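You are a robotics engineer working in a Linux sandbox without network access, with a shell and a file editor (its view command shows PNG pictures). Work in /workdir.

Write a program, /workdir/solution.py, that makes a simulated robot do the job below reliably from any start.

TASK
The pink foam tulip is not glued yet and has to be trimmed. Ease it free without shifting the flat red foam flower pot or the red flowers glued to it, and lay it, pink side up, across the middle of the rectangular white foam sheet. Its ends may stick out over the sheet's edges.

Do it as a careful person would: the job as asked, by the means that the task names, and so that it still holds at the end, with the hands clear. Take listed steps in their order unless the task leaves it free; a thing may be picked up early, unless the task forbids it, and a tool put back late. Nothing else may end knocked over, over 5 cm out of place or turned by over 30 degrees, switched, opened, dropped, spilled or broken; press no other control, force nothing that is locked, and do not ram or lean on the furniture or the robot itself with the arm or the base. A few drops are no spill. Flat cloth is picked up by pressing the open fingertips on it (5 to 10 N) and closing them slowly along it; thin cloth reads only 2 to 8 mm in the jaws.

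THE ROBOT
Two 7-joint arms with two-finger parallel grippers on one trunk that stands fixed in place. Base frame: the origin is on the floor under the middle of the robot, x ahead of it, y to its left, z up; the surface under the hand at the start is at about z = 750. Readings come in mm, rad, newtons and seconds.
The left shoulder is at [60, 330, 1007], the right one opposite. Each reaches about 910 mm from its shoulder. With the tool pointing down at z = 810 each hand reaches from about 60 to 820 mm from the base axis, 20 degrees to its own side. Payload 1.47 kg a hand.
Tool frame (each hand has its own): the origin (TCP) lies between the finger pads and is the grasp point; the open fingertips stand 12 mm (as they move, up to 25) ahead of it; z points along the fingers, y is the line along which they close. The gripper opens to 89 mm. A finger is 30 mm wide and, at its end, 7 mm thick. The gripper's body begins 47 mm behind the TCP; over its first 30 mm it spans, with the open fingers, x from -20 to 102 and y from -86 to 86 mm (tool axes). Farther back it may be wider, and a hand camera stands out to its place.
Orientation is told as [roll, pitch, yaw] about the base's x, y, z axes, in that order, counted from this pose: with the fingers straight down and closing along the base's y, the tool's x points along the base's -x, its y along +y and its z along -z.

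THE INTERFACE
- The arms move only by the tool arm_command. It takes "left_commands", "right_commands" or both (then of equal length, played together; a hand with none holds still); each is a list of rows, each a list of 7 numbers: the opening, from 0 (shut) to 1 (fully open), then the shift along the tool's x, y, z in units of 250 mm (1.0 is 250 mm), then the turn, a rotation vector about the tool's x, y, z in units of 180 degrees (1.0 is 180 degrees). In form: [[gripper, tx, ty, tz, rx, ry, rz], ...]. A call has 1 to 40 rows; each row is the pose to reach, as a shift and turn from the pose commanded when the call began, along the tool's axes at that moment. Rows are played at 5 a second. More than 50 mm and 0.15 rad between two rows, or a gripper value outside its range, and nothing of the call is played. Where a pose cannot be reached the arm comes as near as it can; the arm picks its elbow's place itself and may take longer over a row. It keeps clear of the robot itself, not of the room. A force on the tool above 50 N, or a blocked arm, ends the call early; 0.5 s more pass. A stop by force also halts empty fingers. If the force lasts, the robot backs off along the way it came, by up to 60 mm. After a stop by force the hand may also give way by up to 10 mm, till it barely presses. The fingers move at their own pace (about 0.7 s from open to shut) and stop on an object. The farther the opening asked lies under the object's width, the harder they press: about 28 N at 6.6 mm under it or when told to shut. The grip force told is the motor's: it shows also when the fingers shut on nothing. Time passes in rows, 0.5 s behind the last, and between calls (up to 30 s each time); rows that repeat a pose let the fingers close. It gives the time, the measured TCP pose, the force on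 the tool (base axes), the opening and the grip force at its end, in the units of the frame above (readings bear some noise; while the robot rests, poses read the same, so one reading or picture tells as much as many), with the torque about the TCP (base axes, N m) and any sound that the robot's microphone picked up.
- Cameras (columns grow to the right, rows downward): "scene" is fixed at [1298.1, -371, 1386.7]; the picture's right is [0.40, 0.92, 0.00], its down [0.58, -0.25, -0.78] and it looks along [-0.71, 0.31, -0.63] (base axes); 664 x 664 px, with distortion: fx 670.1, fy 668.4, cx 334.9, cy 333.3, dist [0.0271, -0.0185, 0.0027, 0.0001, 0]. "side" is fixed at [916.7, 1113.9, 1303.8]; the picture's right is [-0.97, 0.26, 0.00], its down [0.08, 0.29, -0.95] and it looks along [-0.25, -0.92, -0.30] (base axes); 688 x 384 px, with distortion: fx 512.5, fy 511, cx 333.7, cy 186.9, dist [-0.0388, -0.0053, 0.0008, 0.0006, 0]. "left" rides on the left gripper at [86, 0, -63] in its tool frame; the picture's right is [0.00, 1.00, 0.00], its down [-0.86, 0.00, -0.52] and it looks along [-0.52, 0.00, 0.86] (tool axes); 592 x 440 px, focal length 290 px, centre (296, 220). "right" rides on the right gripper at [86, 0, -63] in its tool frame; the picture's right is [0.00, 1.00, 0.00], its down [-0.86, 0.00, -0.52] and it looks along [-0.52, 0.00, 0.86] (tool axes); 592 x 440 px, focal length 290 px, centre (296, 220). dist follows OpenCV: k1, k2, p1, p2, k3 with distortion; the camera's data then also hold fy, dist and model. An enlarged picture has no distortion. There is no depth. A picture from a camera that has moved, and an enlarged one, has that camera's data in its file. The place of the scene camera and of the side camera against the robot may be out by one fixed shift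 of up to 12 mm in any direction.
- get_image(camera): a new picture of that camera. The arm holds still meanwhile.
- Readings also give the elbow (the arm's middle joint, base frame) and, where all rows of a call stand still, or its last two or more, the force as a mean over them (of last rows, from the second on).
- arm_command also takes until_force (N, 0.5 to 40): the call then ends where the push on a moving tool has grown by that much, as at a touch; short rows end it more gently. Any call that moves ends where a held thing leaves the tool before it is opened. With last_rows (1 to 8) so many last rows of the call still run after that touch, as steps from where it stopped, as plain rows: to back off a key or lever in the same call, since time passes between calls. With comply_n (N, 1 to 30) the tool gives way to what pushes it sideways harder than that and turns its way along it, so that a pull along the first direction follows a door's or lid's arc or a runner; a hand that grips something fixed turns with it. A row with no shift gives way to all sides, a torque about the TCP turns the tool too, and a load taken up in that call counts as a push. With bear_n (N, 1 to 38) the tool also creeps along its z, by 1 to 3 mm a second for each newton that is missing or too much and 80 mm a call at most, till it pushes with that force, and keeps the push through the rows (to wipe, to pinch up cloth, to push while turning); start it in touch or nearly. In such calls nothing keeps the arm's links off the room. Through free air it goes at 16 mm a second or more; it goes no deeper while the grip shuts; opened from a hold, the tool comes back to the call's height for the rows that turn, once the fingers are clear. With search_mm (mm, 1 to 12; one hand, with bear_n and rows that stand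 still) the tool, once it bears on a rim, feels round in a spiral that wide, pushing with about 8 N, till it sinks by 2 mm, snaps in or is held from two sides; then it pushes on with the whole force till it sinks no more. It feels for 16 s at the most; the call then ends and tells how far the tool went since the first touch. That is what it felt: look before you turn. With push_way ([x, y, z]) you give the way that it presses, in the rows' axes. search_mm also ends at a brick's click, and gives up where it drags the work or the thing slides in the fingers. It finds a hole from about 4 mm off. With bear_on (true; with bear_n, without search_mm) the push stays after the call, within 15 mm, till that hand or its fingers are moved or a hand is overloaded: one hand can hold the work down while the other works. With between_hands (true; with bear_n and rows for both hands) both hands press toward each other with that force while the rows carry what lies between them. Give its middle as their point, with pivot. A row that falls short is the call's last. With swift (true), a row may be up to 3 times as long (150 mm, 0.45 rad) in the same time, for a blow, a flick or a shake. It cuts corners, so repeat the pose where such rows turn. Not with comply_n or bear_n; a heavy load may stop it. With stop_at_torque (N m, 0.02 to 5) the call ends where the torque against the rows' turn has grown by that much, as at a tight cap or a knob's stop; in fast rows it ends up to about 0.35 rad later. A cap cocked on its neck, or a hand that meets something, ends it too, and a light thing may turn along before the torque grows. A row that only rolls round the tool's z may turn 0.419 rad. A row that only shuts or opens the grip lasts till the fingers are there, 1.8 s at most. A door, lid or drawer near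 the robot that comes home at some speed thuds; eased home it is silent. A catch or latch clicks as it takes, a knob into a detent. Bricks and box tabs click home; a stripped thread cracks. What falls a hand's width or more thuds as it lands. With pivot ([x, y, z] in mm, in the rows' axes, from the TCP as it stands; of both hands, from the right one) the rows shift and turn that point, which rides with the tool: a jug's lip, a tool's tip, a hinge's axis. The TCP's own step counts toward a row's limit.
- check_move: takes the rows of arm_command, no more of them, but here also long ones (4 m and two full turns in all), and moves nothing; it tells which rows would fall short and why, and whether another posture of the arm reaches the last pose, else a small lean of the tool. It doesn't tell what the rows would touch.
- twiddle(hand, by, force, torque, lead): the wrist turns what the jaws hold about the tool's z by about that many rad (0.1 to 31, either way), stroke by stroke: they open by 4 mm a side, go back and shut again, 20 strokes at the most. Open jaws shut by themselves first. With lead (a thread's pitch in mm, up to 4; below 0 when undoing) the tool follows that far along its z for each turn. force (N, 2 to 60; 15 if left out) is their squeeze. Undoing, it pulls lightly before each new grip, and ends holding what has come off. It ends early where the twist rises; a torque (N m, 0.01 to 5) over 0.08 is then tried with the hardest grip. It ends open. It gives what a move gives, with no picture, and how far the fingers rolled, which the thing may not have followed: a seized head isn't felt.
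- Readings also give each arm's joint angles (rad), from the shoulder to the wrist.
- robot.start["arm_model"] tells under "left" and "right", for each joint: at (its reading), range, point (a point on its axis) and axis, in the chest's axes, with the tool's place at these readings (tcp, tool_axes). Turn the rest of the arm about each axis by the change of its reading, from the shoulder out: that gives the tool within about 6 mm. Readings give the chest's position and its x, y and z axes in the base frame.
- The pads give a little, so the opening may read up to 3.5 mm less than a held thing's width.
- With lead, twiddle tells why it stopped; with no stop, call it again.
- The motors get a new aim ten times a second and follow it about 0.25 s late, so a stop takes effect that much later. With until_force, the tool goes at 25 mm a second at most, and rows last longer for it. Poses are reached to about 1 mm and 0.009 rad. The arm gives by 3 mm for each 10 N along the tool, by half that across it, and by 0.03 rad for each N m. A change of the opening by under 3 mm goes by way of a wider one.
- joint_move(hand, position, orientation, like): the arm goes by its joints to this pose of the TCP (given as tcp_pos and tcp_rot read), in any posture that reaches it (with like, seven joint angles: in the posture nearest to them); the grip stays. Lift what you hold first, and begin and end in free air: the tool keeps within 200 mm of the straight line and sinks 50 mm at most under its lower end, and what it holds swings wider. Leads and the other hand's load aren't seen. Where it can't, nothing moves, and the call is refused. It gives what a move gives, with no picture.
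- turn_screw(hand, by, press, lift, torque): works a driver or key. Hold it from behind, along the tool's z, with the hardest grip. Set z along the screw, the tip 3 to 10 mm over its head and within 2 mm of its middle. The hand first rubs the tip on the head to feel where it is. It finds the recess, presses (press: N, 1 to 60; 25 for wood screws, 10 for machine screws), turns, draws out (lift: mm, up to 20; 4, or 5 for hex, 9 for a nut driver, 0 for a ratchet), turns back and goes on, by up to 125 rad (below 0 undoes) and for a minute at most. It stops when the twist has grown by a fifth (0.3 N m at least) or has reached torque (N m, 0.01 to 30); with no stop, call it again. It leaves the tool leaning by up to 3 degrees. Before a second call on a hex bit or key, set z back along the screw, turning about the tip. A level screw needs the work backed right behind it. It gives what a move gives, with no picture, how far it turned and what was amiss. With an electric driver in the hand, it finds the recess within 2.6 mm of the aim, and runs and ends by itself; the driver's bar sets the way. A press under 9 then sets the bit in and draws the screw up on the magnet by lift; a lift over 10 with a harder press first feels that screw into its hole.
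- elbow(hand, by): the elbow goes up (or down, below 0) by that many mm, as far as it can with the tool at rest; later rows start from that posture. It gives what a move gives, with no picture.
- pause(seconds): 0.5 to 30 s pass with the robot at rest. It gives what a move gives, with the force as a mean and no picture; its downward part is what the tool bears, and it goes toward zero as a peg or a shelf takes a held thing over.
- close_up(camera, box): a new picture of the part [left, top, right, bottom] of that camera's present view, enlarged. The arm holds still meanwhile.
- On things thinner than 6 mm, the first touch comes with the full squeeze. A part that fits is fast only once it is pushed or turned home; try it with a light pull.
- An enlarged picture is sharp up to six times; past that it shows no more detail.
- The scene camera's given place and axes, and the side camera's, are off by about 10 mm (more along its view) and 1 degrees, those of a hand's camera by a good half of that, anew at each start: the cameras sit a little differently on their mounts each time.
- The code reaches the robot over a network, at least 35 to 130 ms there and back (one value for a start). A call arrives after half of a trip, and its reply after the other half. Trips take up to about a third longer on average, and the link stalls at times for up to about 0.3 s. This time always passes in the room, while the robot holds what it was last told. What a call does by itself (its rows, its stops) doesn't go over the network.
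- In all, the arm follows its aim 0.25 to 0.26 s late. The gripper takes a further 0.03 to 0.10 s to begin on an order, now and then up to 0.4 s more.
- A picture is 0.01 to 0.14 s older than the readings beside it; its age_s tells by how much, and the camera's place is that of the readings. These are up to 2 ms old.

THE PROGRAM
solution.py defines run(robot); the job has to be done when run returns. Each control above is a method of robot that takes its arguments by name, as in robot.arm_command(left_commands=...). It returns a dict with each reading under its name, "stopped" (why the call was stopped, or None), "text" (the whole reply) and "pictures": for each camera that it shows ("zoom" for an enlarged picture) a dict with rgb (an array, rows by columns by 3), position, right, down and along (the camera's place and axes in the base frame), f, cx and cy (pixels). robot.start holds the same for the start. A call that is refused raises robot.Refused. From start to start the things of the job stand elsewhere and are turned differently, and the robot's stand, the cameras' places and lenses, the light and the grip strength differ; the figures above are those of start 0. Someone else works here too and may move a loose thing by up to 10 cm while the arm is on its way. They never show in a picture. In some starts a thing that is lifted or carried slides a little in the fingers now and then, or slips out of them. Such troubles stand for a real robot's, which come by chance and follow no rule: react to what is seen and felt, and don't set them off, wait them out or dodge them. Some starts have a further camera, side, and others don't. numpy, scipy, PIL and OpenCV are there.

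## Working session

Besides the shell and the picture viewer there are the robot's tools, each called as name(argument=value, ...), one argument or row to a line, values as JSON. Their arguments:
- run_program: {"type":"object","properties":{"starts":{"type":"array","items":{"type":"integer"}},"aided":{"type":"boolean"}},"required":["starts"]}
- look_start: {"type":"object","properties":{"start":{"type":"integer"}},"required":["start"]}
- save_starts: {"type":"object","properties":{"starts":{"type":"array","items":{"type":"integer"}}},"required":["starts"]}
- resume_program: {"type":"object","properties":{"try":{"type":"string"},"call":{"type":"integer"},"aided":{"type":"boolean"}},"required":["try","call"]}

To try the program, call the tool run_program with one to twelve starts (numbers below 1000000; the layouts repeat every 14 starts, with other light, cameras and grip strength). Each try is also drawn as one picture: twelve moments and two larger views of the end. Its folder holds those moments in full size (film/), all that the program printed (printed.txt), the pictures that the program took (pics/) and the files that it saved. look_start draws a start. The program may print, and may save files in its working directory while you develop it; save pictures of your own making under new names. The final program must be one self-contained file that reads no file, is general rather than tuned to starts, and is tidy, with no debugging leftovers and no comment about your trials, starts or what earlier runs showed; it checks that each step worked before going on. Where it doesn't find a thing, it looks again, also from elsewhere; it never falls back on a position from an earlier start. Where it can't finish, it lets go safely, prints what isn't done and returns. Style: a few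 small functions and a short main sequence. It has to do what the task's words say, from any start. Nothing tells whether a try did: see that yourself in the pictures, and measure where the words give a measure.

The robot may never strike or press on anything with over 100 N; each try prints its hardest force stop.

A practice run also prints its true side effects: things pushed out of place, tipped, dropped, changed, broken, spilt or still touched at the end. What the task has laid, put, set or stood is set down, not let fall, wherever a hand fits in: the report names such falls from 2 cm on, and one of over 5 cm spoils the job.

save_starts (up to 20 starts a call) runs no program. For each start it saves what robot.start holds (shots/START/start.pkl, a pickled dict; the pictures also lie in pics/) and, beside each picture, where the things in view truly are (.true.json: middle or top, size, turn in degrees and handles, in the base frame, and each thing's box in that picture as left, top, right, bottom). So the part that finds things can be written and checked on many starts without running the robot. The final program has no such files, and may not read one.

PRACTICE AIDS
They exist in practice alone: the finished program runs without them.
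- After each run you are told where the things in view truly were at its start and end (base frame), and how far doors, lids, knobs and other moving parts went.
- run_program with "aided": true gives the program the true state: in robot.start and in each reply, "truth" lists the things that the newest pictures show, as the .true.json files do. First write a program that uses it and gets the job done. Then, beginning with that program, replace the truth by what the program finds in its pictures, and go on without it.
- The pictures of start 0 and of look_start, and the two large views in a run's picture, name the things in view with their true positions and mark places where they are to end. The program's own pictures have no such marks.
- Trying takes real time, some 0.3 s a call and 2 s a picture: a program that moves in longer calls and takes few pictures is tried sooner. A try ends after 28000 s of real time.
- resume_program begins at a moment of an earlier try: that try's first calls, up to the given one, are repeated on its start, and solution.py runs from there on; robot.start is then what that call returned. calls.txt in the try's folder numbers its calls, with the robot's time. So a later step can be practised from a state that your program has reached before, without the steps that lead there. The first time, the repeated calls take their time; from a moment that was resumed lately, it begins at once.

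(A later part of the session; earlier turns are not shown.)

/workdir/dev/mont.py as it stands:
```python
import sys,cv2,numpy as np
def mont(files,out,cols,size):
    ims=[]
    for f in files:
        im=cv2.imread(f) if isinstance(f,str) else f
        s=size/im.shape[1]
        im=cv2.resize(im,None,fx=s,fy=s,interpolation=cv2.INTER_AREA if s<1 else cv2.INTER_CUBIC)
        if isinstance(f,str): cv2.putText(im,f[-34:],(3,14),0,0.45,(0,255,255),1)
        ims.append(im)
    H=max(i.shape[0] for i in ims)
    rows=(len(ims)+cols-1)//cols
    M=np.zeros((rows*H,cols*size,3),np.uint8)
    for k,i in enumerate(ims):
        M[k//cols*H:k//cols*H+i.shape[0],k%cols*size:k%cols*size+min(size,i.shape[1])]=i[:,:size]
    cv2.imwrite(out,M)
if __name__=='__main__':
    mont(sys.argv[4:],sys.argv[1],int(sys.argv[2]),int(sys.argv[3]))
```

run_program(
  starts=[2,0,3,11,1,5],
  aided=true,
)

```text
start 2: the program ran to its end; ended at 467 s after 286 calls; force stops 1, the hardest at 50 N; side effects: stock sheet was pushed out of place; stock sheet is still touched; pink flower was dropped, not set down; foam tulip was let fall 8 cm into its place; picture: runs/011_start2/film.png
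truly, at the start (base frame, mm): foam tulip middle [771.0, -145.0, 807.0], turned 90.0 degrees; small foam sheet middle [329.0, 223.0, 756.0], turned 171.0 degrees; foam flower pot middle [961.0, -183.0, 801.0], turned 90.0 degrees; foam flower middle [759.0, -195.0, 791.0], turned 90.0 degrees; foam flower middle [756.0, -117.0, 791.0], turned 90.0 degrees; foam offcut middle [629.0, 201.0, 819.0], turned 96.0 degrees; foam flower middle [761.0, -273.0, 791.0], turned 90.0 degrees; foam offcut middle [654.0, 179.0, 810.0], turned 144.0 degrees; foam offcut middle [642.0, 267.0, 786.0], turned 65.0 degrees; foam flower middle [785.0, -66.0, 791.0], turned 90.0 degrees; foam offcut middle [628.0, 83.0, 789.0], turned 3.0 degrees; foam offcut middle [672.0, 79.0, 823.0], turned 94.0 degrees; foam bar middle [681.0, 278.0, 795.0], turned 29.0 degrees; foam offcut middle [681.0, 72.0, 806.0], turned 67.0 degrees; foam offcut middle [728.0, 207.0, 828.0], turned 121.0 degrees; foam scrap middle [689.0, 257.0, 793.0], turned 102.0 degrees
truly, at the end (base frame, mm): foam tulip middle [204.0, 413.0, 767.0], turned -146.0 degrees; small foam sheet middle [216.0, 427.0, 754.0], turned -150.0 degrees; foam flower pot middle [961.0, -185.0, 801.0], turned 90.0 degrees; pot of red poster paint middle [300.0, 660.0, 771.0], turned 90.0 degrees; pot of green poster paint middle [300.0, 750.0, 771.0], turned 90.0 degrees; flat paint brush middle [375.0, 740.0, 755.0], turned 92.0 degrees; unpainted foam flower head middle [469.0, 661.0, 759.0], turned 104.0 degrees; tumbler middle [310.0, 860.0, 796.0], turned 90.0 degrees; wooden box lid middle [650.0, -576.0, 819.0], turned to -0.0 degrees (shut 0.0, open 100.0); unpainted foam flower head middle [469.0, 760.0, 759.0], turned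 74.0 degrees; scrap tub middle [340.0, -810.0, 785.0], turned 90.0 degrees; wooden box middle [650.0, -576.0, 781.0], turned 85.0 degrees; foam stem middle [546.0, 741.0, 755.0], turned 90.0 degrees
truly, parts that move: wooden box lid turns from 0 (shut) to 100 (open) degrees: -0 at the start, -0 to -0 on the way, -0 at the end
test drop after 15
Setback: test drop.
Setback: the tulip's pink side does not show on the sheet.
Setback: the tulip's pink side does not show on the sheet.
Setback: the tulip is not under the hand.
Done: the tulip lies pink side up, 18 mm from the sheet's middle.

start 0: the program ran to its end; ended at 154 s after 114 calls; force stops 0; side effects: none; picture: runs/011_start0/film.png
truly, at the start (base frame, mm): foam tulip middle [771.0, -45.0, 807.0], turned 90.0 degrees; small foam sheet middle [407.0, -2.0, 757.0], turned -79.0 degrees; foam flower pot middle [961.0, -83.0, 801.0], turned 90.0 degrees; foam offcut middle [628.0, 183.0, 789.0], turned 3.0 degrees; foam offcut middle [672.0, 179.0, 823.0], turned 94.0 degrees; foam offcut middle [629.0, 301.0, 819.0], turned 96.0 degrees; foam offcut middle [681.0, 172.0, 806.0], turned 67.0 degrees; foam offcut middle [654.0, 279.0, 810.0], turned 144.0 degrees; foam offcut middle [642.0, 367.0, 786.0], turned 65.0 degrees; foam offcut middle [728.0, 307.0, 828.0], turned 121.0 degrees; foam offcut middle [730.0, 288.0, 806.0], turned 101.0 degrees; foam flower middle [785.0, 34.0, 791.0], turned 90.0 degrees; foam scrap middle [689.0, 357.0, 793.0], turned 102.0 degrees; foam flower middle [756.0, -17.0, 791.0], turned 90.0 degrees; foam leaf middle [747.0, 117.0, 785.0], turned 126.0 degrees; foam bar middle [681.0, 378.0, 795.0], turned 29.0 degrees
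truly, at the end (base frame, mm): foam tulip middle [399.0, -12.0, 770.0], turned -161.0 degrees; small foam sheet middle [406.0, -1.0, 757.0], turned -79.0 degrees; foam flower pot middle [961.0, -83.0, 801.0], turned 90.0 degrees; foam offcut middle [628.0, 183.0, 789.0], turned 3.0 degrees; foam offcut middle [672.0, 179.0, 823.0], turned 94.0 degrees; foam offcut middle [629.0, 301.0, 819.0], turned 96.0 degrees; foam offcut middle [681.0, 172.0, 806.0], turned 67.0 degrees; foam offcut middle [654.0, 279.0, 810.0], turned 144.0 degrees; scrap tub middle [340.0, -710.0, 785.0], turned 90.0 degrees; foam offcut middle [642.0, 367.0, 786.0], turned 65.0 degrees; foam offcut middle [728.0, 307.0, 828.0], turned 121.0 degrees; foam flower middle [756.0, -17.0, 791.0], turned 90.0 degrees; foam flower middle [785.0, 34.0, 791.0], turned 90.0 degrees; wooden box lid middle [650.0, -476.0, 819.0], turned to -0.0 degrees (shut 0.0, open 100.0); foam offcut middle [730.0, 288.0, 806.0], turned 101.0 degrees; foam leaf middle [747.0, 117.0, 785.0], turned 126.0 degrees
truly, parts that move: wooden box lid turns from 0 (shut) to 100 (open) degrees: -0 at the start, -0 to -0 on the way, -0 at the end
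test drop after 45
Setback: test drop.
Done: the tulip lies pink side up, 9 mm from the sheet's middle.

start 3: the program ran to its end; ended at 117 s after 107 calls; force stops 0; side effects: pink flower tipped; picture: runs/011_start3/film.png
truly, at the start (base frame, mm): foam tulip middle [771.0, -95.0, 807.0], turned 90.0 degrees; small foam sheet middle [345.0, -14.0, 756.0], turned -20.0 degrees; foam flower pot middle [961.0, -134.0, 801.0], turned 90.0 degrees; foam offcut middle [628.0, 133.0, 789.0], turned 2.0 degrees; foam offcut middle [629.0, 251.0, 819.0], turned 96.0 degrees; foam offcut middle [672.0, 128.0, 823.0], turned 94.0 degrees; foam offcut middle [654.0, 228.0, 810.0], turned 144.0 degrees; foam offcut middle [681.0, 122.0, 806.0], turned 67.0 degrees; foam offcut middle [642.0, 317.0, 786.0], turned 65.0 degrees
truly, at the end (base frame, mm): foam tulip middle [610.0, -107.0, 814.0], turned 174.0 degrees; small foam sheet middle [345.0, -14.0, 756.0], turned -20.0 degrees; foam flower pot middle [961.0, -134.0, 801.0], turned 90.0 degrees; foam flower middle [759.0, -146.0, 791.0], turned 90.0 degrees; foam flower middle [756.0, -67.0, 791.0], turned 90.0 degrees; foam flower middle [761.0, -224.0, 791.0], turned 90.0 degrees; foam flower middle [785.0, -16.0, 791.0], turned 90.0 degrees; foam offcut middle [628.0, 133.0, 789.0], turned 2.0 degrees; foam offcut middle [672.0, 128.0, 823.0], turned 94.0 degrees; pot of red poster paint middle [300.0, 710.0, 771.0], turned 90.0 degrees; foam flower middle [804.0, -263.0, 791.0], turned 90.0 degrees; foam offcut middle [681.0, 122.0, 806.0], turned 67.0 degrees; foam leaf middle [747.0, 67.0, 785.0], turned 126.0 degrees; unpainted foam flower head middle [470.0, 711.0, 759.0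], turned 104.0 degrees; foam crumb middle [769.0, 52.0, 784.0], turned 91.0 degrees; foam scrap middle [805.0, 27.0, 786.0], turned 134.0 degrees
truly, parts that move: wooden box lid turns from 0 (shut) to 100 (open) degrees: -0 at the start, -0 to -0 on the way, -0 at the end
test drop after 75
Setback: test drop.
Setback: the tulip is not where it was seen.
Setback: the tulip is not where it was seen.
Setback: the tulip is not where it was seen.
Setback: the tulip is not where it was seen.
Setback: the tulip is not where it was seen.
Not done: the tulip does not lie across the middle of the sheet.

start 11: the program ran to its end; ended at 120 s after 102 calls; force stops 0; side effects: pink flower tipped; pink flower was dropped, not set down; foam tulip was let fall 7 cm into its place; picture: runs/011_start11/film.png
truly, at the start (base frame, mm): foam tulip middle [771.0, -45.0, 807.0], turned 90.0 degrees; small foam sheet middle [340.0, 212.0, 756.0], turned -15.0 degrees; foam flower pot middle [961.0, -83.0, 801.0], turned 90.0 degrees; foam offcut middle [629.0, 301.0, 819.0], turned 96.0 degrees; foam offcut middle [654.0, 279.0, 810.0], turned 144.0 degrees; foam offcut middle [642.0, 367.0, 786.0], turned 65.0 degrees; foam bar middle [681.0, 378.0, 795.0], turned 29.0 degrees; foam flower middle [759.0, -95.0, 791.0], turned 90.0 degrees; foam offcut middle [728.0, 307.0, 828.0], turned 121.0 degrees; foam scrap middle [689.0, 357.0, 793.0], turned 102.0 degrees; foam flower middle [756.0, -17.0, 791.0], turned 90.0 degrees; foam offcut middle [672.0, 179.0, 823.0], turned 94.0 degrees; foam offcut middle [628.0, 183.0, 789.0], turned 3.0 degrees; foam flower middle [761.0, -173.0, 791.0], turned 90.0 degrees; foam offcut middle [730.0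, 288.0, 806.0], turned 101.0 degrees; foam offcut middle [681.0, 172.0, 806.0], turned 67.0 degrees
truly, at the end (base frame, mm): foam tulip middle [585.0, -44.0, 783.0], turned 171.0 degrees; small foam sheet middle [340.0, 212.0, 756.0], turned -15.0 degrees; foam flower pot middle [961.0, -84.0, 801.0], turned 90.0 degrees; foam flower middle [759.0, -96.0, 791.0], turned 90.0 degrees; foam flower middle [756.0, -17.0, 791.0], turned 90.0 degrees; foam flower middle [761.0, -174.0, 791.0], turned 90.0 degrees; foam flower middle [785.0, 34.0, 791.0], turned 90.0 degrees; foam offcut middle [628.0, 183.0, 789.0], turned 3.0 degrees; foam offcut middle [672.0, 179.0, 823.0], turned 94.0 degrees; foam offcut middle [681.0, 172.0, 806.0], turned 67.0 degrees; foam leaf middle [747.0, 117.0, 785.0], turned 126.0 degrees; foam flower middle [805.0, -213.0, 791.0], turned 90.0 degrees; foam crumb middle [768.0, 102.0, 784.0], turned 91.0 degrees; foam scrap middle [805.0, 77.0, 786.0], turned 134.0 degrees; foam offcut middle [629.0, 301.0, 819.0], turned 96.0 degrees; foam scrap middle [821.0, 52.0, 786.0], turned 133.0 degrees
truly, parts that move: wooden box lid turns from 0 (shut) to 100 (open) degrees: -0 at the start, -0 to -0 on the way, -0 at the end
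test drop after 110
Setback: test drop.
Setback: the tulip is not where it was seen.
Setback: the tulip is not where it was seen.
Setback: the tulip is not where it was seen.
Setback: the tulip is not where it was seen.
Setback: the tulip is not where it was seen.
Not done: the tulip does not lie across the middle of the sheet.

start 1: the program ran to its end; ended at 156 s after 113 calls; force stops 0; side effects: none; picture: runs/011_start1/film.png
truly, at the start (base frame, mm): foam tulip middle [771.0, -95.0, 807.0], turned 90.0 degrees; small foam sheet middle [348.0, 36.0, 756.0], turned 136.0 degrees; foam flower pot middle [961.0, -134.0, 801.0], turned 90.0 degrees; foam offcut middle [628.0, 133.0, 789.0], turned 2.0 degrees; foam offcut middle [629.0, 251.0, 819.0], turned 96.0 degrees; foam offcut middle [672.0, 128.0, 823.0], turned 94.0 degrees; foam offcut middle [654.0, 228.0, 810.0], turned 144.0 degrees; foam offcut middle [681.0, 122.0, 806.0], turned 67.0 degrees; foam offcut middle [642.0, 317.0, 786.0], turned 65.0 degrees; foam offcut middle [728.0, 257.0, 828.0], turned 121.0 degrees; foam offcut middle [730.0, 238.0, 806.0], turned 101.0 degrees; foam scrap middle [690.0, 307.0, 793.0], turned 102.0 degrees; foam bar middle [681.0, 328.0, 795.0], turned 29.0 degrees; foam flower middle [785.0, -16.0, 791.0], turned 90.0 degrees; foam leaf middle [747.0, 67.0, 785.0], turned 126.0 degrees; foam leaf middle [756.0, 160.0, 786.0], turned 177.0 degrees
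truly, at the end (base frame, mm): foam tulip middle [341.0, 29.0, 769.0], turned 161.0 degrees; small foam sheet middle [348.0, 36.0, 756.0], turned 136.0 degrees; foam flower pot middle [961.0, -134.0, 801.0], turned 90.0 degrees; foam offcut middle [629.0, 251.0, 819.0], turned 96.0 degrees; foam offcut middle [628.0, 133.0, 789.0], turned 2.0 degrees; foam offcut middle [654.0, 228.0, 810.0], turned 144.0 degrees; foam offcut middle [672.0, 128.0, 823.0], turned 94.0 degrees; scrap tub middle [340.0, -760.0, 785.0], turned 90.0 degrees; foam offcut middle [681.0, 122.0, 806.0], turned 67.0 degrees; foam offcut middle [642.0, 317.0, 786.0], turned 65.0 degrees; wooden box lid middle [650.0, -526.0, 819.0], turned to -0.0 degrees (shut 0.0, open 100.0); foam bar middle [681.0, 328.0, 795.0], turned 29.0 degrees; foam scrap middle [690.0, 307.0, 793.0], turned 102.0 degrees; foam offcut middle [728.0, 257.0, 828.0], turned 121.0 degrees; wooden box middle [650.0, -526.0, 781.0], turned 85.0 degrees; foam offcut middle [730.0, 238.0, 806.0], turned 101.0 degrees
truly, parts that move: wooden box lid turns from 0 (shut) to 100 (open) degrees: -0 at the start, -0 to -0 on the way, -0 at the end
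test drop after 150
Setback: test drop.
Done: the tulip lies pink side up, 12 mm from the sheet's middle.

start 5: the program ran to its end; ended at 222 s after 147 calls; force stops 0; side effects: none; picture: runs/011_start5/film.png
truly, at the start (base frame, mm): foam tulip middle [771.0, -95.0, 807.0], turned 90.0 degrees; small foam sheet middle [364.0, 189.0, 756.0], turned 1.0 degrees; foam flower pot middle [961.0, -133.0, 801.0], turned 90.0 degrees; scrap tub middle [340.0, -760.0, 785.0], turned 90.0 degrees; wooden box lid middle [650.0, -526.0, 819.0], turned to -0.0 degrees (shut 0.0, open 100.0); foam offcut middle [629.0, 251.0, 819.0], turned 96.0 degrees; pencil middle [450.0, -840.0, 754.0], turned 96.0 degrees; wooden box middle [650.0, -526.0, 781.0], turned 85.0 degrees; foam offcut middle [654.0, 229.0, 810.0], turned 144.0 degrees; foam offcut middle [628.0, 133.0, 789.0], turned 3.0 degrees; foam offcut middle [642.0, 317.0, 786.0], turned 65.0 degrees; foam offcut middle [672.0, 129.0, 823.0], turned 94.0 degrees; foam bar middle [681.0, 328.0, 795.0], turned 29.0 degrees; foam offcut middle [681.0, 122.0, 806.0], turned 67.0 degrees; foam scrap middle [689.0, 307.0, 793.0], turned 102.0 degrees; foam offcut middle [728.0, 257.0, 828.0], turned 121.0 degrees
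truly, at the end (base frame, mm): foam tulip middle [344.0, 184.0, 769.0], turned -172.0 degrees; small foam sheet middle [364.0, 189.0, 756.0], turned 1.0 degrees; foam flower pot middle [961.0, -133.0, 801.0], turned 90.0 degrees; foam offcut middle [629.0, 251.0, 819.0], turned 96.0 degrees; foam offcut middle [642.0, 317.0, 786.0], turned 65.0 degrees; foam offcut middle [654.0, 229.0, 810.0], turned 144.0 degrees; scrap tub middle [340.0, -760.0, 785.0], turned 90.0 degrees; foam bar middle [681.0, 328.0, 795.0], turned 29.0 degrees; foam sheet offcut middle [624.0, 482.0, 766.0], turned 102.0 degrees; foam scrap middle [689.0, 307.0, 793.0], turned 102.0 degrees; wooden box lid middle [650.0, -526.0, 819.0], turned to -0.0 degrees (shut 0.0, open 100.0); foam offcut middle [628.0, 133.0, 789.0], turned 3.0 degrees; foam offcut middle [672.0, 129.0, 823.0], turned 94.0 degrees; foam offcut middle [728.0, 257.0, 828.0], turned 121.0 degrees; wooden box middle [650.0, -526.0, 781.0], turned 85.0 degrees; foam offcut middle [681.0, 122.0, 806.0], turned 67.0 degrees
truly, parts that move: wooden box lid turns from 0 (shut) to 100 (open) degrees: -0 at the start, -0 to -0 on the way, -0 at the end
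Setback: the hand was held up: stopped in row 2 (right hand): the held thing left the tool; the commanded pose is now the measured one.
test drop after 200
Setback: test drop.
Done: the tulip lies pink side up, 9 mm from the sheet's middle.
```

```bash
cd /workdir && grep -v -e find_pot -e 'jaws' runs/011_start2/log.txt | sed -e 's/|pot[^|]*//' | awk 'NR<=3 || (NR>=30 && NR<=92)' | cut -c1-230
```

```text
1 2s stand_aside>travel JM R 339.4 -520.5 1080.2 / 0.002 0.499 -1.569 w 89.0 0.0 Fz -0.1 E -22 -603 1094 j7 -1.271  |lip 771 -145 807 y90 t0 |eet 329 223 756 y171 t0 
2 5s stand_aside>travel JM L 340.1 520.0 1079.6 / 0.002 0.499 1.573 w 88.9 0.1 Fz -0.9 E -19 604 1093 j7 -1.267  |lip 771 -145 807 y90 t0 |eet 329 223 756 y171 t0 
   = find_head [ 631.31 -160.61  800.  ] -0.18 5176.0
45 57s draw_out>carry  R 553.2 -132.6 835.3 / 0.002 -0.029 3.037 w 63.7 2.5 Fz -0.4  |lip 682 -135 816 y91 t2 |eet 329 223 756 y171 t0 
48 60s bring_over>carry  R 553.0 -133.9 854.4 / -0.003 0.096 3.028 w 62.1 17.4 Fz -0.2  |lip 683 -138 851 y90 t6 |eet 329 223 756 y171 t0 
49 60s bring_over>carry  R 538.5 -134.2 853.9 / 0.0 0.106 3.028 w 62.1 17.8 Fz -0.2  |lip 669 -138 852 y90 t6 |eet 329 223 756 y171 t0 
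PRINT test drop after 15
50 61s bring_over>carry  R 537.7 -134.0 854.5 / 0.0 0.105 3.03 w 75.1 0.1 Fz -0.2  |lip 669 -138 807 y90 t0 |eet 329 223 756 y171 t0 
PRINT Setback: test drop.
52 64s set_down>move  R 537.6 -133.0 979.4 / 0.0 0.106 3.03 w 81.6 0.1 Fz -1.1  |lip 669 -138 807 y90 t0 |eet 329 223 756 y171 t0 
54 69s stand_aside>travel JM R 339.4 -519.9 1080.6 / 0.004 0.501 -1.567 w 88.6 0.1 Fz -0.5 E -34 -591 1117 j7 -1.347  |lip 669 -138 807 y90 t0 |eet 329 223 756 y171 t0 
55 69s stand_aside>travel JM L 339.8 519.7 1079.9 / 0.002 0.497 1.571 w 88.9 0.1 Fz 0.1 E -24 600 1101 j7 -1.29  |lip 669 -138 807 y90 t0 |eet 329 223 756 y171 t0 
   = find_head [ 526.7  -151.47  800.  ] -0.18 4996.0
   = find_sheet [326. 232. 762.] 1.4
59 73s g>measure_head  R 510.4 -190.9 978.9 / -0.003 0.539 -1.993 w 88.6 0.1 Fz 0.5  |lip 669 -138 807 y90 t0 |eet 329 223 756 y171 t0 
   = find_head [ 541.81 -136.26  800.  ] -0.12 5397.27
62 74s g>measure_head  R 524.2 -175.3 926.1 / -0.003 0.541 -1.993 w 88.6 0.1 Fz -0.7  |lip 669 -138 807 y90 t0 |eet 329 223 756 y171 t0 
   = find_head [ 540.8  -138.1   824.05] -0.12 4493.65
65 78s g>measure_head  R 503.2 -119.7 926.2 / -0.004 0.545 2.719 w 88.6 0.0 Fz -0.3  |lip 669 -138 807 y90 t0 |eet 329 223 756 y171 t0 
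   = find_head [ 538.82 -134.48  823.91] -0.13 4525.23
   = measure_head [ 541.62 -135.31  824.19] -0.13
67 79s g>feel_slope  R 503.4 -119.7 926.3 / -0.004 0.545 2.723 w 0.1 14.9 Fz -0.5  |lip 669 -138 807 y90 t0 |eet 329 223 756 y171 t0 
69 81s g>feel_slope  R 520.9 -131.8 883.7 / -0.002 0.004 3.014 w 0.1 15.0 Fz 0.6  |lip 669 -138 807 y90 t0 |eet 329 223 756 y171 t0 
70 88s g>feel_slope  R 520.4 -132.7 861.4 / -0.002 0.004 3.014 w 0.1 14.3 Fz -0.4  |lip 669 -138 807 y90 t0 |eet 329 223 756 y171 t0 
71 94s g>feel_slope  R 520.5 -131.8 839.6 / -0.002 0.004 3.014 w 0.1 14.6 Fz 0.7  |lip 669 -138 807 y90 t0 |eet 329 223 756 y171 t0 
72 99s g>feel_slope  R 519.9 -132.3 822.0 / -0.002 0.004 3.014 w 0.1 15.5 Fz 0.6  |lip 639 -135 874 y91 t39 |eet 329 223 756 y171 t0 STOP stopped in row 25 (right hand): the force on the tool changed by as much as was asked; the
73 101s g>feel_slope  R 519.5 -132.4 841.6 / -0.002 0.004 3.013 w 0.1 14.6 Fz -0.3  |lip 666 -136 807 y91 t0 |eet 329 223 756 y171 t0 
   = feel_surface [ 519.79 -132.55  797.74]
74 102s g>feel_slope  R 519.4 -132.4 841.3 / -0.002 0.004 3.014 w 0.1 15.1 Fz 0.0  |lip 666 -136 807 y91 t0 |eet 329 223 756 y171 t0 
76 103s g>feel_slope  R 561.0 -137.6 884.8 / 0.003 -0.005 3.014 w 0.1 15.2 Fz -0.6  |lip 666 -136 807 y91 t0 |eet 329 223 756 y171 t0 
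77 109s g>feel_slope  R 560.2 -137.4 861.7 / 0.002 -0.003 3.012 w 0.1 14.4 Fz 0.7  |lip 666 -136 807 y91 t0 |eet 329 223 756 y171 t0 
78 115s g>feel_slope  R 560.5 -137.7 840.3 / 0.002 -0.003 3.012 w 0.1 14.9 Fz 0.5  |lip 666 -136 807 y91 t0 |eet 329 223 756 y171 t0 
79 117s g>feel_slope  R 560.3 -137.2 838.4 / 0.003 -0.003 3.012 w 0.1 15.7 Fz -0.1  |lip 666 -136 807 y91 t0 |eet 329 223 756 y171 t0 STOP stopped in row 6 (right hand): the force on the tool changed by as much as was asked; the 
80 119s g>feel_slope  R 560.4 -137.8 858.8 / 0.002 -0.003 3.012 w 0.1 15.3 Fz 0.4  |lip 666 -136 807 y91 t0 |eet 329 223 756 y171 t0 
   = feel_surface [ 559.47 -137.56  814.14]
   = feel_slope 0.39
81 120s grip_head>g  R 560.2 -137.6 858.8 / 0.002 -0.003 3.012 w 0.1 15.2 Fz 0.1  |lip 666 -136 807 y91 t0 |eet 329 223 756 y171 t0 
83 121s grip_head>g  R 517.8 -132.6 877.2 / -0.004 0.394 3.018 w 0.1 15.3 Fz -1.5  |lip 666 -136 807 y91 t0 |eet 329 223 756 y171 t0 
84 127s grip_head>g  R 527.8 -133.9 858.8 / -0.002 0.393 3.018 w 0.1 15.0 Fz -0.8  |lip 666 -136 807 y91 t0 |eet 329 223 756 y171 t0 
85 133s grip_head>g  R 535.1 -134.7 837.5 / -0.002 0.393 3.018 w 0.1 14.7 Fz 0.0  |lip 665 -136 823 y91 t9 |eet 329 223 756 y171 t0 
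86 136s grip_head>g  R 539.5 -135.0 831.1 / -0.002 0.393 3.018 w 0.1 15.3 Fz 0.6  |lip 656 -136 850 y90 t25 |eet 329 223 756 y171 t0 STOP stopped in row 13 (right hand): the force on the tool changed by as much as was asked; the
87 138s grip_head>g  R 531.4 -134.1 849.0 / -0.003 0.393 3.018 w 0.1 15.0 Fz 0.0  |lip 666 -134 807 y92 t0 |eet 329 223 756 y171 t0 
   = feel_surface [ 548.04 -136.12  808.41]
   = find_head [ 531.39 -135.    808.41] -0.1 5704.11
90 144s grip_head>move  R 546.3 -135.4 811.6 / 0.004 0.382 3.019 w 81.7 0.0 Fz 0.3  |lip 666 -134 807 y92 t0 |eet 329 223 756 y171 t0 
91 145s grip_head>move  R 544.5 -135.3 817.1 / 0.002 0.382 3.018 w 81.7 0.1 Fz 0.3  |lip 666 -134 807 y92 t0 |eet 329 223 756 y171 t0 
96 151s bring_over>carry  R 543.5 -135.3 844.6 / 0.0 0.105 3.016 w 61.5 17.0 Fz 0.1  |lip 662 -134 824 y92 t6 |eet 329 223 756 y171 t0 
97 156s bring_over>carry  R 247.8 -135.5 844.8 / -0.004 0.098 3.012 w 61.5 16.0 Fz 0.0  |lip 366 -135 824 y91 t6 |eet 329 223 756 y171 t0 
98 157s bring_over>carry  R 250.7 -175.2 845.8 / 0.005 0.094 -2.758 w 61.5 16.8 Fz 0.2  |lip 354 -117 825 y121 t6 |eet 329 223 756 y171 t0 
99 159s bring_over>carry  R 276.2 -207.0 844.4 / 0.004 0.105 -2.255 w 61.5 16.5 Fz 0.1  |lip 339 -106 825 y150 t5 |eet 329 223 756 y171 t0 
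100 160s bring_over>carry  R 311.7 -223.8 843.8 / -0.005 0.098 -1.744 w 61.5 16.4 Fz 0.0  |lip 316 -105 824 y179 t6 |eet 329 223 756 y171 t0 
101 165s centre_over>carry  R 304.7 104.3 824.9 / 0.0 0.106 -1.747 w 61.5 16.5 Fz 0.7  |lip 310 223 806 y179 t5 |eet 329 223 756 y171 t0 
103 167s centre_over>view_sheet  L 323.9 386.0 1018.3 / -0.003 0.712 1.573 w 88.9 0.2 Fz -0.1  |lip 309 224 806 y179 t5 |eet 329 223 756 y171 t0 
   = find_sheet [328.2 216.6 762. ] 1.4
105 169s centre_over>carry  R 304.7 88.6 825.7 / -0.004 0.098 -1.747 w 61.5 16.7 Fz 0.5  |lip 310 207 805 y179 t6 |eet 329 223 756 y171 t0 
107 170s centre_over>view_sheet  L 328.0 370.0 1019.2 / 0.002 0.719 1.565 w 88.9 0.1 Fz 0.2  |lip 310 207 805 y179 t6 |eet 329 223 756 y171 t0 
   = find_sheet [328.2 216.6 762. ] 1.4
109 172s centre_over>carry  R 305.9 88.5 796.9 / 0.005 0.004 -1.744 w 61.5 16.8 Fz -0.1  |lip 312 206 780 y178 t5 |eet 331 224 756 y171 t0 
110 174s set_down>move  R 305.1 89.7 786.4 / 0.004 -0.002 -1.745 w 61.5 20.5 Fz 0.2  |lip 311 207 775 y178 t2 |eet 331 225 756 y170 t0 
113 178s set_down>move  R 305.0 87.2 980.6 / 0.004 0.0 -1.745 w 81.8 0.0 Fz -0.2  |lip 312 207 769 y178 t0 |eet 331 225 756 y170 t0 
115 182s stand_aside>travel JM R 339.8 -520.4 1080.0 / 0.002 0.501 -1.569 w 88.8 0.0 Fz 0.6 E -44 -575 1143 j7 -1.436  |lip 312 207 769 y178 t0 |eet 331 225 756 y170 t0 
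117 182s g>check_laid  L 329.1 370.3 1017.8 / 0.002 0.721 1.574 w 88.9 0.2 Fz 0.2  |lip 312 207 769 y178 t0 |eet 331 225 756 y170 t0 
   = find_sheet [330.4 218.8 762. ] 1.4
   = find_head None
PRINT Setback: the tulip's pink side does not show on the sheet.
120 185s set_down>move  R 340.4 -519.8 1079.3 / 0.002 0.499 -1.569 w 82.1 0.1 Fz 1.0  |lip 312 207 769 y178 t0 |eet 331 225 756 y170 t0 
```

View /workdir/runs/011_start2/film.png

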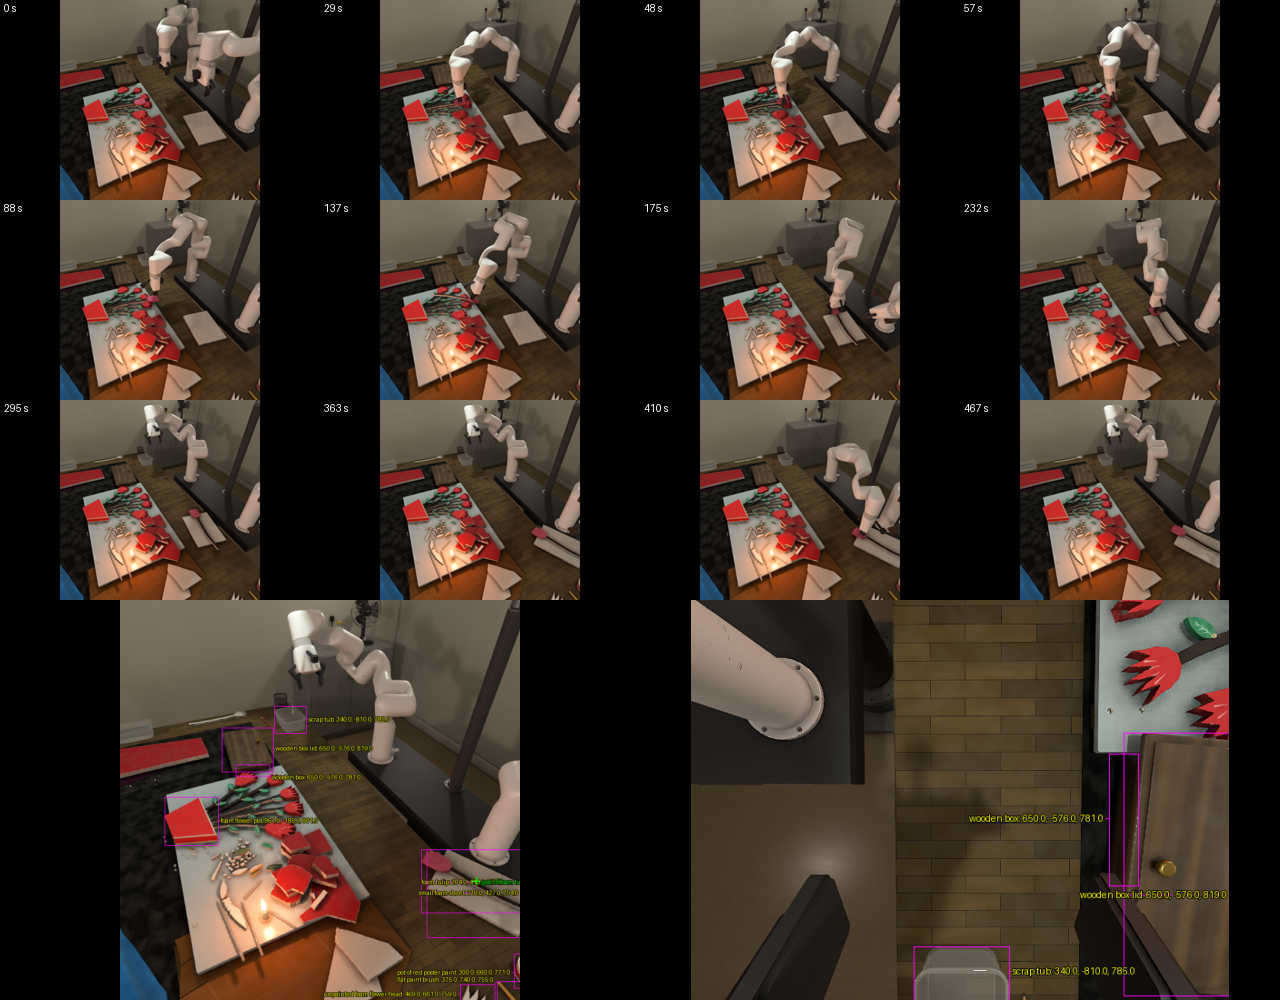

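```bash
cd /workdir && grep -v -e find_pot -e '>jaws' -e 'g>measure' runs/011_start2/log.txt | sed -e 's/|pot[^|]*//' -e 's/STOP stopped in row/STOP/' -e 's/(right hand)//' -e 's/the force on the tool changed.*//' | awk '$1+0>=150{p=1} $1+0>=232{p=0} p' | cut -c1-200; ls runs/011_start2/pics | head -60 | tr '\n' ' '
```

```text
151 237s grip_head>g  R 302.3 69.3 841.5 / -0.004 0.173 -1.754 w 0.2 16.8 Fz -0.1  |lip 310 217 769 y-180 t0 |eet 332 230 756 y171 t0 
152 243s grip_head>g  R 305.0 72.9 820.2 / -0.005 0.171 -1.754 w 0.2 17.5 Fz 0.1  |lip 310 217 769 y-180 t0 |eet 332 230 756 y171 t0 
153 249s grip_head>g  R 305.0 76.4 798.0 / -0.005 0.171 -1.754 w 0.2 16.7 Fz -1.1  |lip 309 217 778 y-180 t5 |eet 332 230 756 y171 t0 
154 252s grip_head>g  R 304.4 77.6 793.2 / -0.005 0.169 -1.756 w 0.2 16.6 Fz 4.0  |lip 317 221 780 y176 t7 |eet 339 230 756 y171 t0 STOP 10 : 
155 254s grip_head>g  R 304.8 73.2 812.7 / -0.005 0.171 -1.754 w 0.2 16.9 Fz 0.3  |lip 316 222 769 y177 t0 |eet 340 230 756 y171 t0 
   = feel_surface [305.36  80.69 769.13]
   = find_head [312.26  76.33 769.13] 1.16 3430.33
158 260s grip_head>move  R 304.9 81.0 772.2 / -0.003 0.179 -1.754 w 81.9 0.1 Fz 0.1  |lip 316 222 769 y177 t0 |eet 340 230 756 y171 t0 
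159 261s grip_head>move  R 303.6 80.0 777.6 / -0.003 0.179 -1.754 w 81.9 0.0 Fz 0.4  |lip 316 222 769 y177 t0 |eet 340 230 756 y171 t0 
164 268s bring_over>carry  R 304.6 80.1 844.4 / -0.002 0.101 -1.756 w 62.0 16.6 Fz 0.4  |lip 313 214 814 y178 t17 |eet 340 230 756 y171 t0 
165 269s bring_over>carry  R 311.0 80.3 843.9 / -0.002 0.103 -1.755 w 62.0 16.7 Fz 0.6  |lip 320 214 813 y178 t17 |eet 341 230 756 y170 t0 
166 270s bring_over>carry  R 312.2 79.9 844.7 / -0.003 0.098 -1.749 w 62.0 16.7 Fz 0.0  |lip 320 213 814 y178 t17 |eet 340 230 756 y171 t0 
167 271s centre_over>carry  R 304.2 103.0 826.0 / 0.004 0.093 -1.738 w 62.0 17.1 Fz 0.0  |lip 311 238 801 y179 t14 |eet 340 230 756 y171 t0 
169 273s centre_over>view_sheet  L 326.1 384.9 1016.8 / 0.002 0.712 1.571 w 88.9 0.1 Fz 0.3  |lip 311 238 801 y179 t14 |eet 340 230 756 y171 t0 
   = find_sheet [339.2 225.4 762. ] 1.4
171 274s centre_over>carry  R 315.2 98.0 825.0 / -0.002 0.103 -1.747 w 62.0 17.1 Fz -0.4  |lip 323 233 802 y178 t14 |eet 340 230 756 y171 t0 
173 275s centre_over>view_sheet  L 340.4 378.6 1018.2 / -0.003 0.721 1.567 w 88.9 0.1 Fz 0.8  |lip 324 233 802 y178 t14 |eet 340 230 756 y171 t0 
   = find_sheet [339.2 225.4 762. ] 1.4
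175 277s centre_over>carry  R 318.2 96.7 796.3 / 0.002 0.0 -1.746 w 62.0 16.8 Fz -0.5  |lip 327 235 787 y179 t8 |eet 341 232 756 y170 t0 
176 280s set_down>move  R 317.7 97.6 785.1 / 0.002 0.0 -1.749 w 62.0 17.0 Fz -0.2  |lip 327 236 782 y178 t6 |eet 342 234 756 y170 t0 
179 284s set_down>move  R 316.7 95.6 979.3 / 0.002 0.0 -1.749 w 82.1 0.0 Fz 0.1  |lip 327 235 769 y179 t0 |eet 342 234 756 y170 t0 
181 288s stand_aside>travel JM R 339.5 -519.9 1079.3 / 0.0 0.501 -1.567 w 88.6 0.1 Fz -0.1 E -22 -603 1092 j7 -1.274  |lip 327 235 769 y179 t0 |eet 342 234 756 y170 t0 
183 289s g>check_laid  L 338.8 378.1 1018.3 / 0.005 0.717 1.574 w 88.9 0.0 Fz -0.4  |lip 327 235 769 y179 t0 |eet 342 234 756 y170 t0 
   = find_sheet [341.4 227.6 762. ] 1.4
   = find_head None
PRINT Setback: the tulip's pink side does not show on the sheet.
186 292s set_down>move  R 339.9 -520.2 1079.7 / 0.0 0.499 -1.569 w 82.1 0.1 Fz -0.1  |lip 327 235 769 y179 t0 |eet 342 234 756 y170 t0 
188 293s stand_aside>travel JM R 339.7 -520.0 1079.6 / 0.0 0.499 -1.567 w 88.8 0.0 Fz 0.1 E -26 -600 1100 j7 -1.295  |lip 327 235 769 y179 t0 |eet 342 234 756 y170 t0 
189 295s stand_aside>travel JM L 339.7 519.5 1080.3 / -0.002 0.498 1.571 w 88.9 0.1 Fz 0.1 E -34 592 1112 j7 -1.332  |lip 327 235 769 y179 t0 |eet 342 234 756 y170 t0 
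   = find_head [331.48 130.54 800.  ] 1.44 4312.0
   = find_sheet [338. 240. 762.] 1.4
   = find_head [322.37 105.23 800.  ] 1.43 3672.33
   = find_head [320.95 103.87 769.9 ] 1.39 5065.39
   = find_head [319.89 105.6  781.4 ] 1.53 3968.85
   = measure_head [321.34 105.37 774.96] 1.53
201 306s g>feel_slope  R 283.9 93.4 881.7 / -0.003 0.548 -2.892 w 0.0 16.5 Fz -0.1  |lip 327 235 769 y179 t0 |eet 342 234 756 y170 t0 
203 309s g>feel_slope  R 320.3 84.4 834.7 / -0.002 0.0 -1.611 w 0.0 17.4 Fz -0.1  |lip 327 235 769 y179 t0 |eet 342 234 756 y170 t0 
204 316s g>feel_slope  R 320.2 84.1 811.8 / -0.002 0.0 -1.609 w 0.0 17.0 Fz 0.1  |lip 327 235 769 y179 t0 |eet 342 234 756 y170 t0 
205 322s g>feel_slope  R 320.8 84.4 791.9 / -0.002 0.0 -1.609 w 0.0 15.3 Fz -0.2  |lip 321 245 780 y-177 t8 |eet 347 240 756 y171 t0 STOP 28 : 
206 324s g>feel_slope  R 320.7 84.0 811.5 / -0.002 0.0 -1.609 w 0.0 16.9 Fz 0.2  |lip 319 247 769 y-177 t0 |eet 348 241 756 y171 t0 
   = feel_surface [320.43  83.39 767.64]
207 324s g>feel_slope  R 320.8 84.0 811.3 / -0.002 0.0 -1.609 w 0.0 17.3 Fz 0.2  |lip 319 247 769 y-177 t0 |eet 348 241 756 y171 t0 
209 326s g>feel_slope  R 321.8 123.3 834.1 / -0.002 -0.002 -1.609 w 0.0 17.1 Fz 0.8  |lip 319 247 769 y-177 t0 |eet 348 241 756 y171 t0 
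210 332s g>feel_slope  R 321.3 123.9 813.0 / -0.002 0.0 -1.609 w 0.0 16.8 Fz 0.4  |lip 319 247 769 y-177 t0 |eet 348 241 756 y171 t0 
211 336s g>feel_slope  R 321.8 123.7 799.7 / -0.002 0.0 -1.609 w 0.0 15.3 Fz 0.2  |lip 320 248 769 y-177 t0 |eet 348 241 756 y171 t0 STOP 20 : 
212 338s g>feel_slope  R 321.2 123.4 820.2 / -0.002 0.0 -1.609 w 0.0 17.5 Fz 0.0  |lip 320 248 769 y-177 t0 |eet 348 241 756 y171 t0 
   = feel_surface [322.08 123.35 775.44]
   = feel_slope 0.19
213 339s grip_head>g  R 321.2 123.3 819.9 / -0.002 0.0 -1.609 w 0.0 17.1 Fz 0.6  |lip 320 248 769 y-177 t0 |eet 348 241 756 y171 t0 
215 340s grip_head>g  R 321.4 93.5 833.7 / 0.002 0.19 -1.616 w 0.0 17.2 Fz 0.4  |lip 320 248 769 y-177 t0 |eet 348 241 756 y171 t0 
216 346s grip_head>g  R 320.6 98.8 811.6 / 0.0 0.189 -1.614 w 0.0 17.4 Fz -0.1  |lip 320 248 769 y-177 t0 |eet 348 241 756 y171 t0 
217 352s grip_head>g  R 322.7 104.1 793.9 / 0.002 0.192 -1.616 w 0.0 17.3 Fz 1.0  |lip 246 400 796 y-154 t13 |eet 233 401 755 y-152 t0 STOP 28 : 
218 354s grip_head>g  R 320.8 99.0 811.7 / 0.0 0.19 -1.614 w 0.0 17.3 Fz 0.9  |lip 214 431 767 y-147 t4 |eet 216 426 754 y-150 t4 
   = feel_surface [321.38 106.41 769.62]
   = find_head None
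PRINT Setback: the tulip is not under the hand.
222 359s set_down>move  R 320.9 98.6 979.9 / 0.002 0.19 -1.614 w 81.2 0.1 Fz 0.3  |lip 214 431 767 y-147 t4 |eet 216 426 754 y-150 t4 
224 362s stand_aside>travel JM R 339.5 -520.2 1079.6 / 0.002 0.503 -1.568 w 89.0 0.1 Fz 0.3 E -20 -605 1092 j7 -1.271  |lip 214 431 767 y-147 t4 |eet 216 426 754 y-150 t4 
225 363s stand_aside>travel JM L 339.7 519.9 1079.8 / 0.0 0.496 1.571 w 88.9 0.0 Fz 0.8 E -33 588 1118 j7 -1.354  |lip 214 431 767 y-147 t4 |eet 216 426 754 y-150 t4 
   = find_head [292.19 341.73 800.  ] 1.82 4128.0
   = find_sheet None
   = find_sheet [246. 416. 762.] 2.09
   = find_head [280.68 319.52 800.  ] 2.0 3816.16
   = find_head [280.54 318.21 776.15] 2.0 4863.15
   = find_head [276.55 319.38 783.79] 1.99 4455.82
   = measure_head [279.13 320.77 783.3 ] 1.99
000_left.json 000_left.png 000_right.json 000_right.png 000_scene.json 000_scene.png 000_side.json 000_side.png 003_scene.json 003_scene.png 004_scene.json 004_scene.png 007_right.json 007_right.png 010_right.json 010_right.png 014_right.json 014_right.png 026_right.json 026_right.png 034_scene.json 034_scene.png 036_scene.json 036_scene.png 038_scene.json 038_scene.png 040_scene.json 040_scene.png 042_scene.json 042_scene.png 044_scene.json 044_scene.png 046_scene.json 046_scene.png 048_scene.json 048_scene.png 050_scene.json 050_scene.png 052_scene.json 052_scene.png 064_scene.json 064_scene.png 065_scene.json 065_scene.png 068_right.json 068_right.png 071_right.json 071_right.png 075_right.json 075_right.png 105_right.json 105_right.png 123_left.json 123_left.png 127_left.json 127_left.png 138_left.json 138_left.png 145_scene.json 145_scene.png 
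```

```bash
cd /workdir && for s in 3 11; do grep -A4 -B2 'test drop after' runs/011_start$s/log.txt | sed -e 's/|pot[^|]*//' | cut -c1-170; done; grep -B3 -A3 'held up' runs/011_start5/log.txt | cut -c1-250;  ls runs/011_start3/pics | tail -5;  ls runs/011_start11/pics | tail -5
```

```text
47 58s bring_over>carry  R 554.2 -80.9 853.1 / 0.002 0.101 3.03 w 62.6 18.7 Fz -0.6  |lip 682 -86 846 y90 t7 |eet 345 -14 756 y-20 t0 
48 60s bring_over>carry  R 479.1 -80.3 855.0 / 0.002 0.101 3.028 w 62.6 18.6 Fz 0.1  |lip 608 -84 836 y90 t2 |eet 345 -14 756 y-20 t0 
PRINT test drop after 75
49 61s bring_over>carry  R 478.9 -79.9 854.9 / 0.002 0.1 3.03 w 74.2 0.1 Fz 0.7  |lip 610 -107 814 y171 t90 |eet 345 -14 756 y-20 t0 
PRINT Setback: test drop.
50 62s set_down>jaws  R 478.9 -79.9 854.9 / 0.002 0.1 3.03 w 81.7 0.1 Fz 1.1  |lip 610 -107 814 y174 t90 |eet 345 -14 756 y-20 t0 
51 64s set_down>move  R 479.5 -81.3 980.0 / -0.002 0.105 3.028 w 81.7 0.0 Fz 0.7  |lip 610 -107 814 y174 t90 |eet 345 -14 756 y-20 t0 
47 61s bring_over>carry  R 554.4 -30.1 853.9 / 0.005 0.103 3.032 w 62.5 17.8 Fz -0.3  |lip 683 -35 852 y90 t6 |eet 340 212 756 y-15 t0 
48 64s bring_over>carry  R 446.4 -30.6 852.8 / -0.005 0.101 3.03 w 62.5 18.4 Fz -0.1  |lip 574 -36 851 y90 t6 |eet 340 212 756 y-15 t0 
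PRINT test drop after 110
49 64s bring_over>carry  R 446.5 -30.7 852.7 / -0.005 0.1 3.03 w 75.5 0.1 Fz -0.2  |lip 585 -44 783 y171 t90 |eet 340 212 756 y-15 t0 
PRINT Setback: test drop.
50 66s set_down>jaws  R 446.5 -30.7 852.7 / -0.005 0.1 3.03 w 81.5 0.0 Fz 0.1  |lip 585 -44 783 y171 t90 |eet 340 212 756 y-15 t0 
51 68s set_down>move  R 445.0 -31.0 982.6 / -0.005 0.1 3.03 w 81.5 0.0 Fz -0.1  |lip 585 -44 783 y171 t90 |eet 340 212 756 y-15 t0 
26 45s grip_head>jaws  R 644.5 -90.8 823.7 / 0.002 0.002 3.037 w 63.3 5.2 Fz 1.3  |lip 771 -95 807 y90 t0 |pot 961 -133 801 y90 t0 |eet 364 189 756 y1 t0 
   = find_pot [ 953.62 -144.16  823.7 ]
28 46s draw_out>carry  R 644.3 -91.6 823.7 / 0.002 0.0 3.037 w 63.4 4.6 Fz 0.7  |lip 771 -96 807 y90 t0 |pot 961 -133 801 y90 t0 |eet 364 189 756 y1 t0 STOP stopped in row 2 (right hand): the held thing left the tool; the commanded pose is now the
PRINT Setback: the hand was held up: stopped in row 2 (right hand): the held thing left the tool; the commanded pose is now the measured one.
29 48s set_down>move  R 644.5 -91.7 821.9 / 0.003 0.0 3.037 w 63.4 3.5 Fz 0.3  |lip 771 -96 807 y90 t0 |pot 961 -133 801 y90 t0 |eet 364 189 756 y1 t0 STOP stopped in row 4 (right hand): the force on the tool changed by as much as was asked; the 
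30 48s set_down>jaws  R 644.5 -91.7 822.0 / 0.003 0.0 3.037 w 67.6 0.1 Fz -0.1  |lip 771 -96 807 y90 t0 |pot 961 -133 801 y90 t0 |eet 364 189 756 y1 t0 
31 49s set_down>jaws  R 643.9 -92.2 822.9 / 0.003 0.0 3.037 w 81.7 0.0 Fz -0.3  |lip 771 -96 807 y90 t0 |pot 961 -133 801 y90 t0 |eet 364 189 756 y1 t0 
111_side.png
112_scene.json
112_scene.png
115_right.json
115_right.png
107_scene.png
108_scene.json
108_scene.png
111_right.json
111_right.png
```

```bash
cd /workdir && python3 dev/mont.py /tmp/m.png 3 560 runs/011_start3/pics/115_right.png runs/011_start11/pics/111_right.png runs/011_start2/pics/138_left.png runs/011_start3/pics/112_scene.png runs/011_start11/pics/108_scene.png runs/011_start2/pics/145_scene.png
```

```text
(no output)
```

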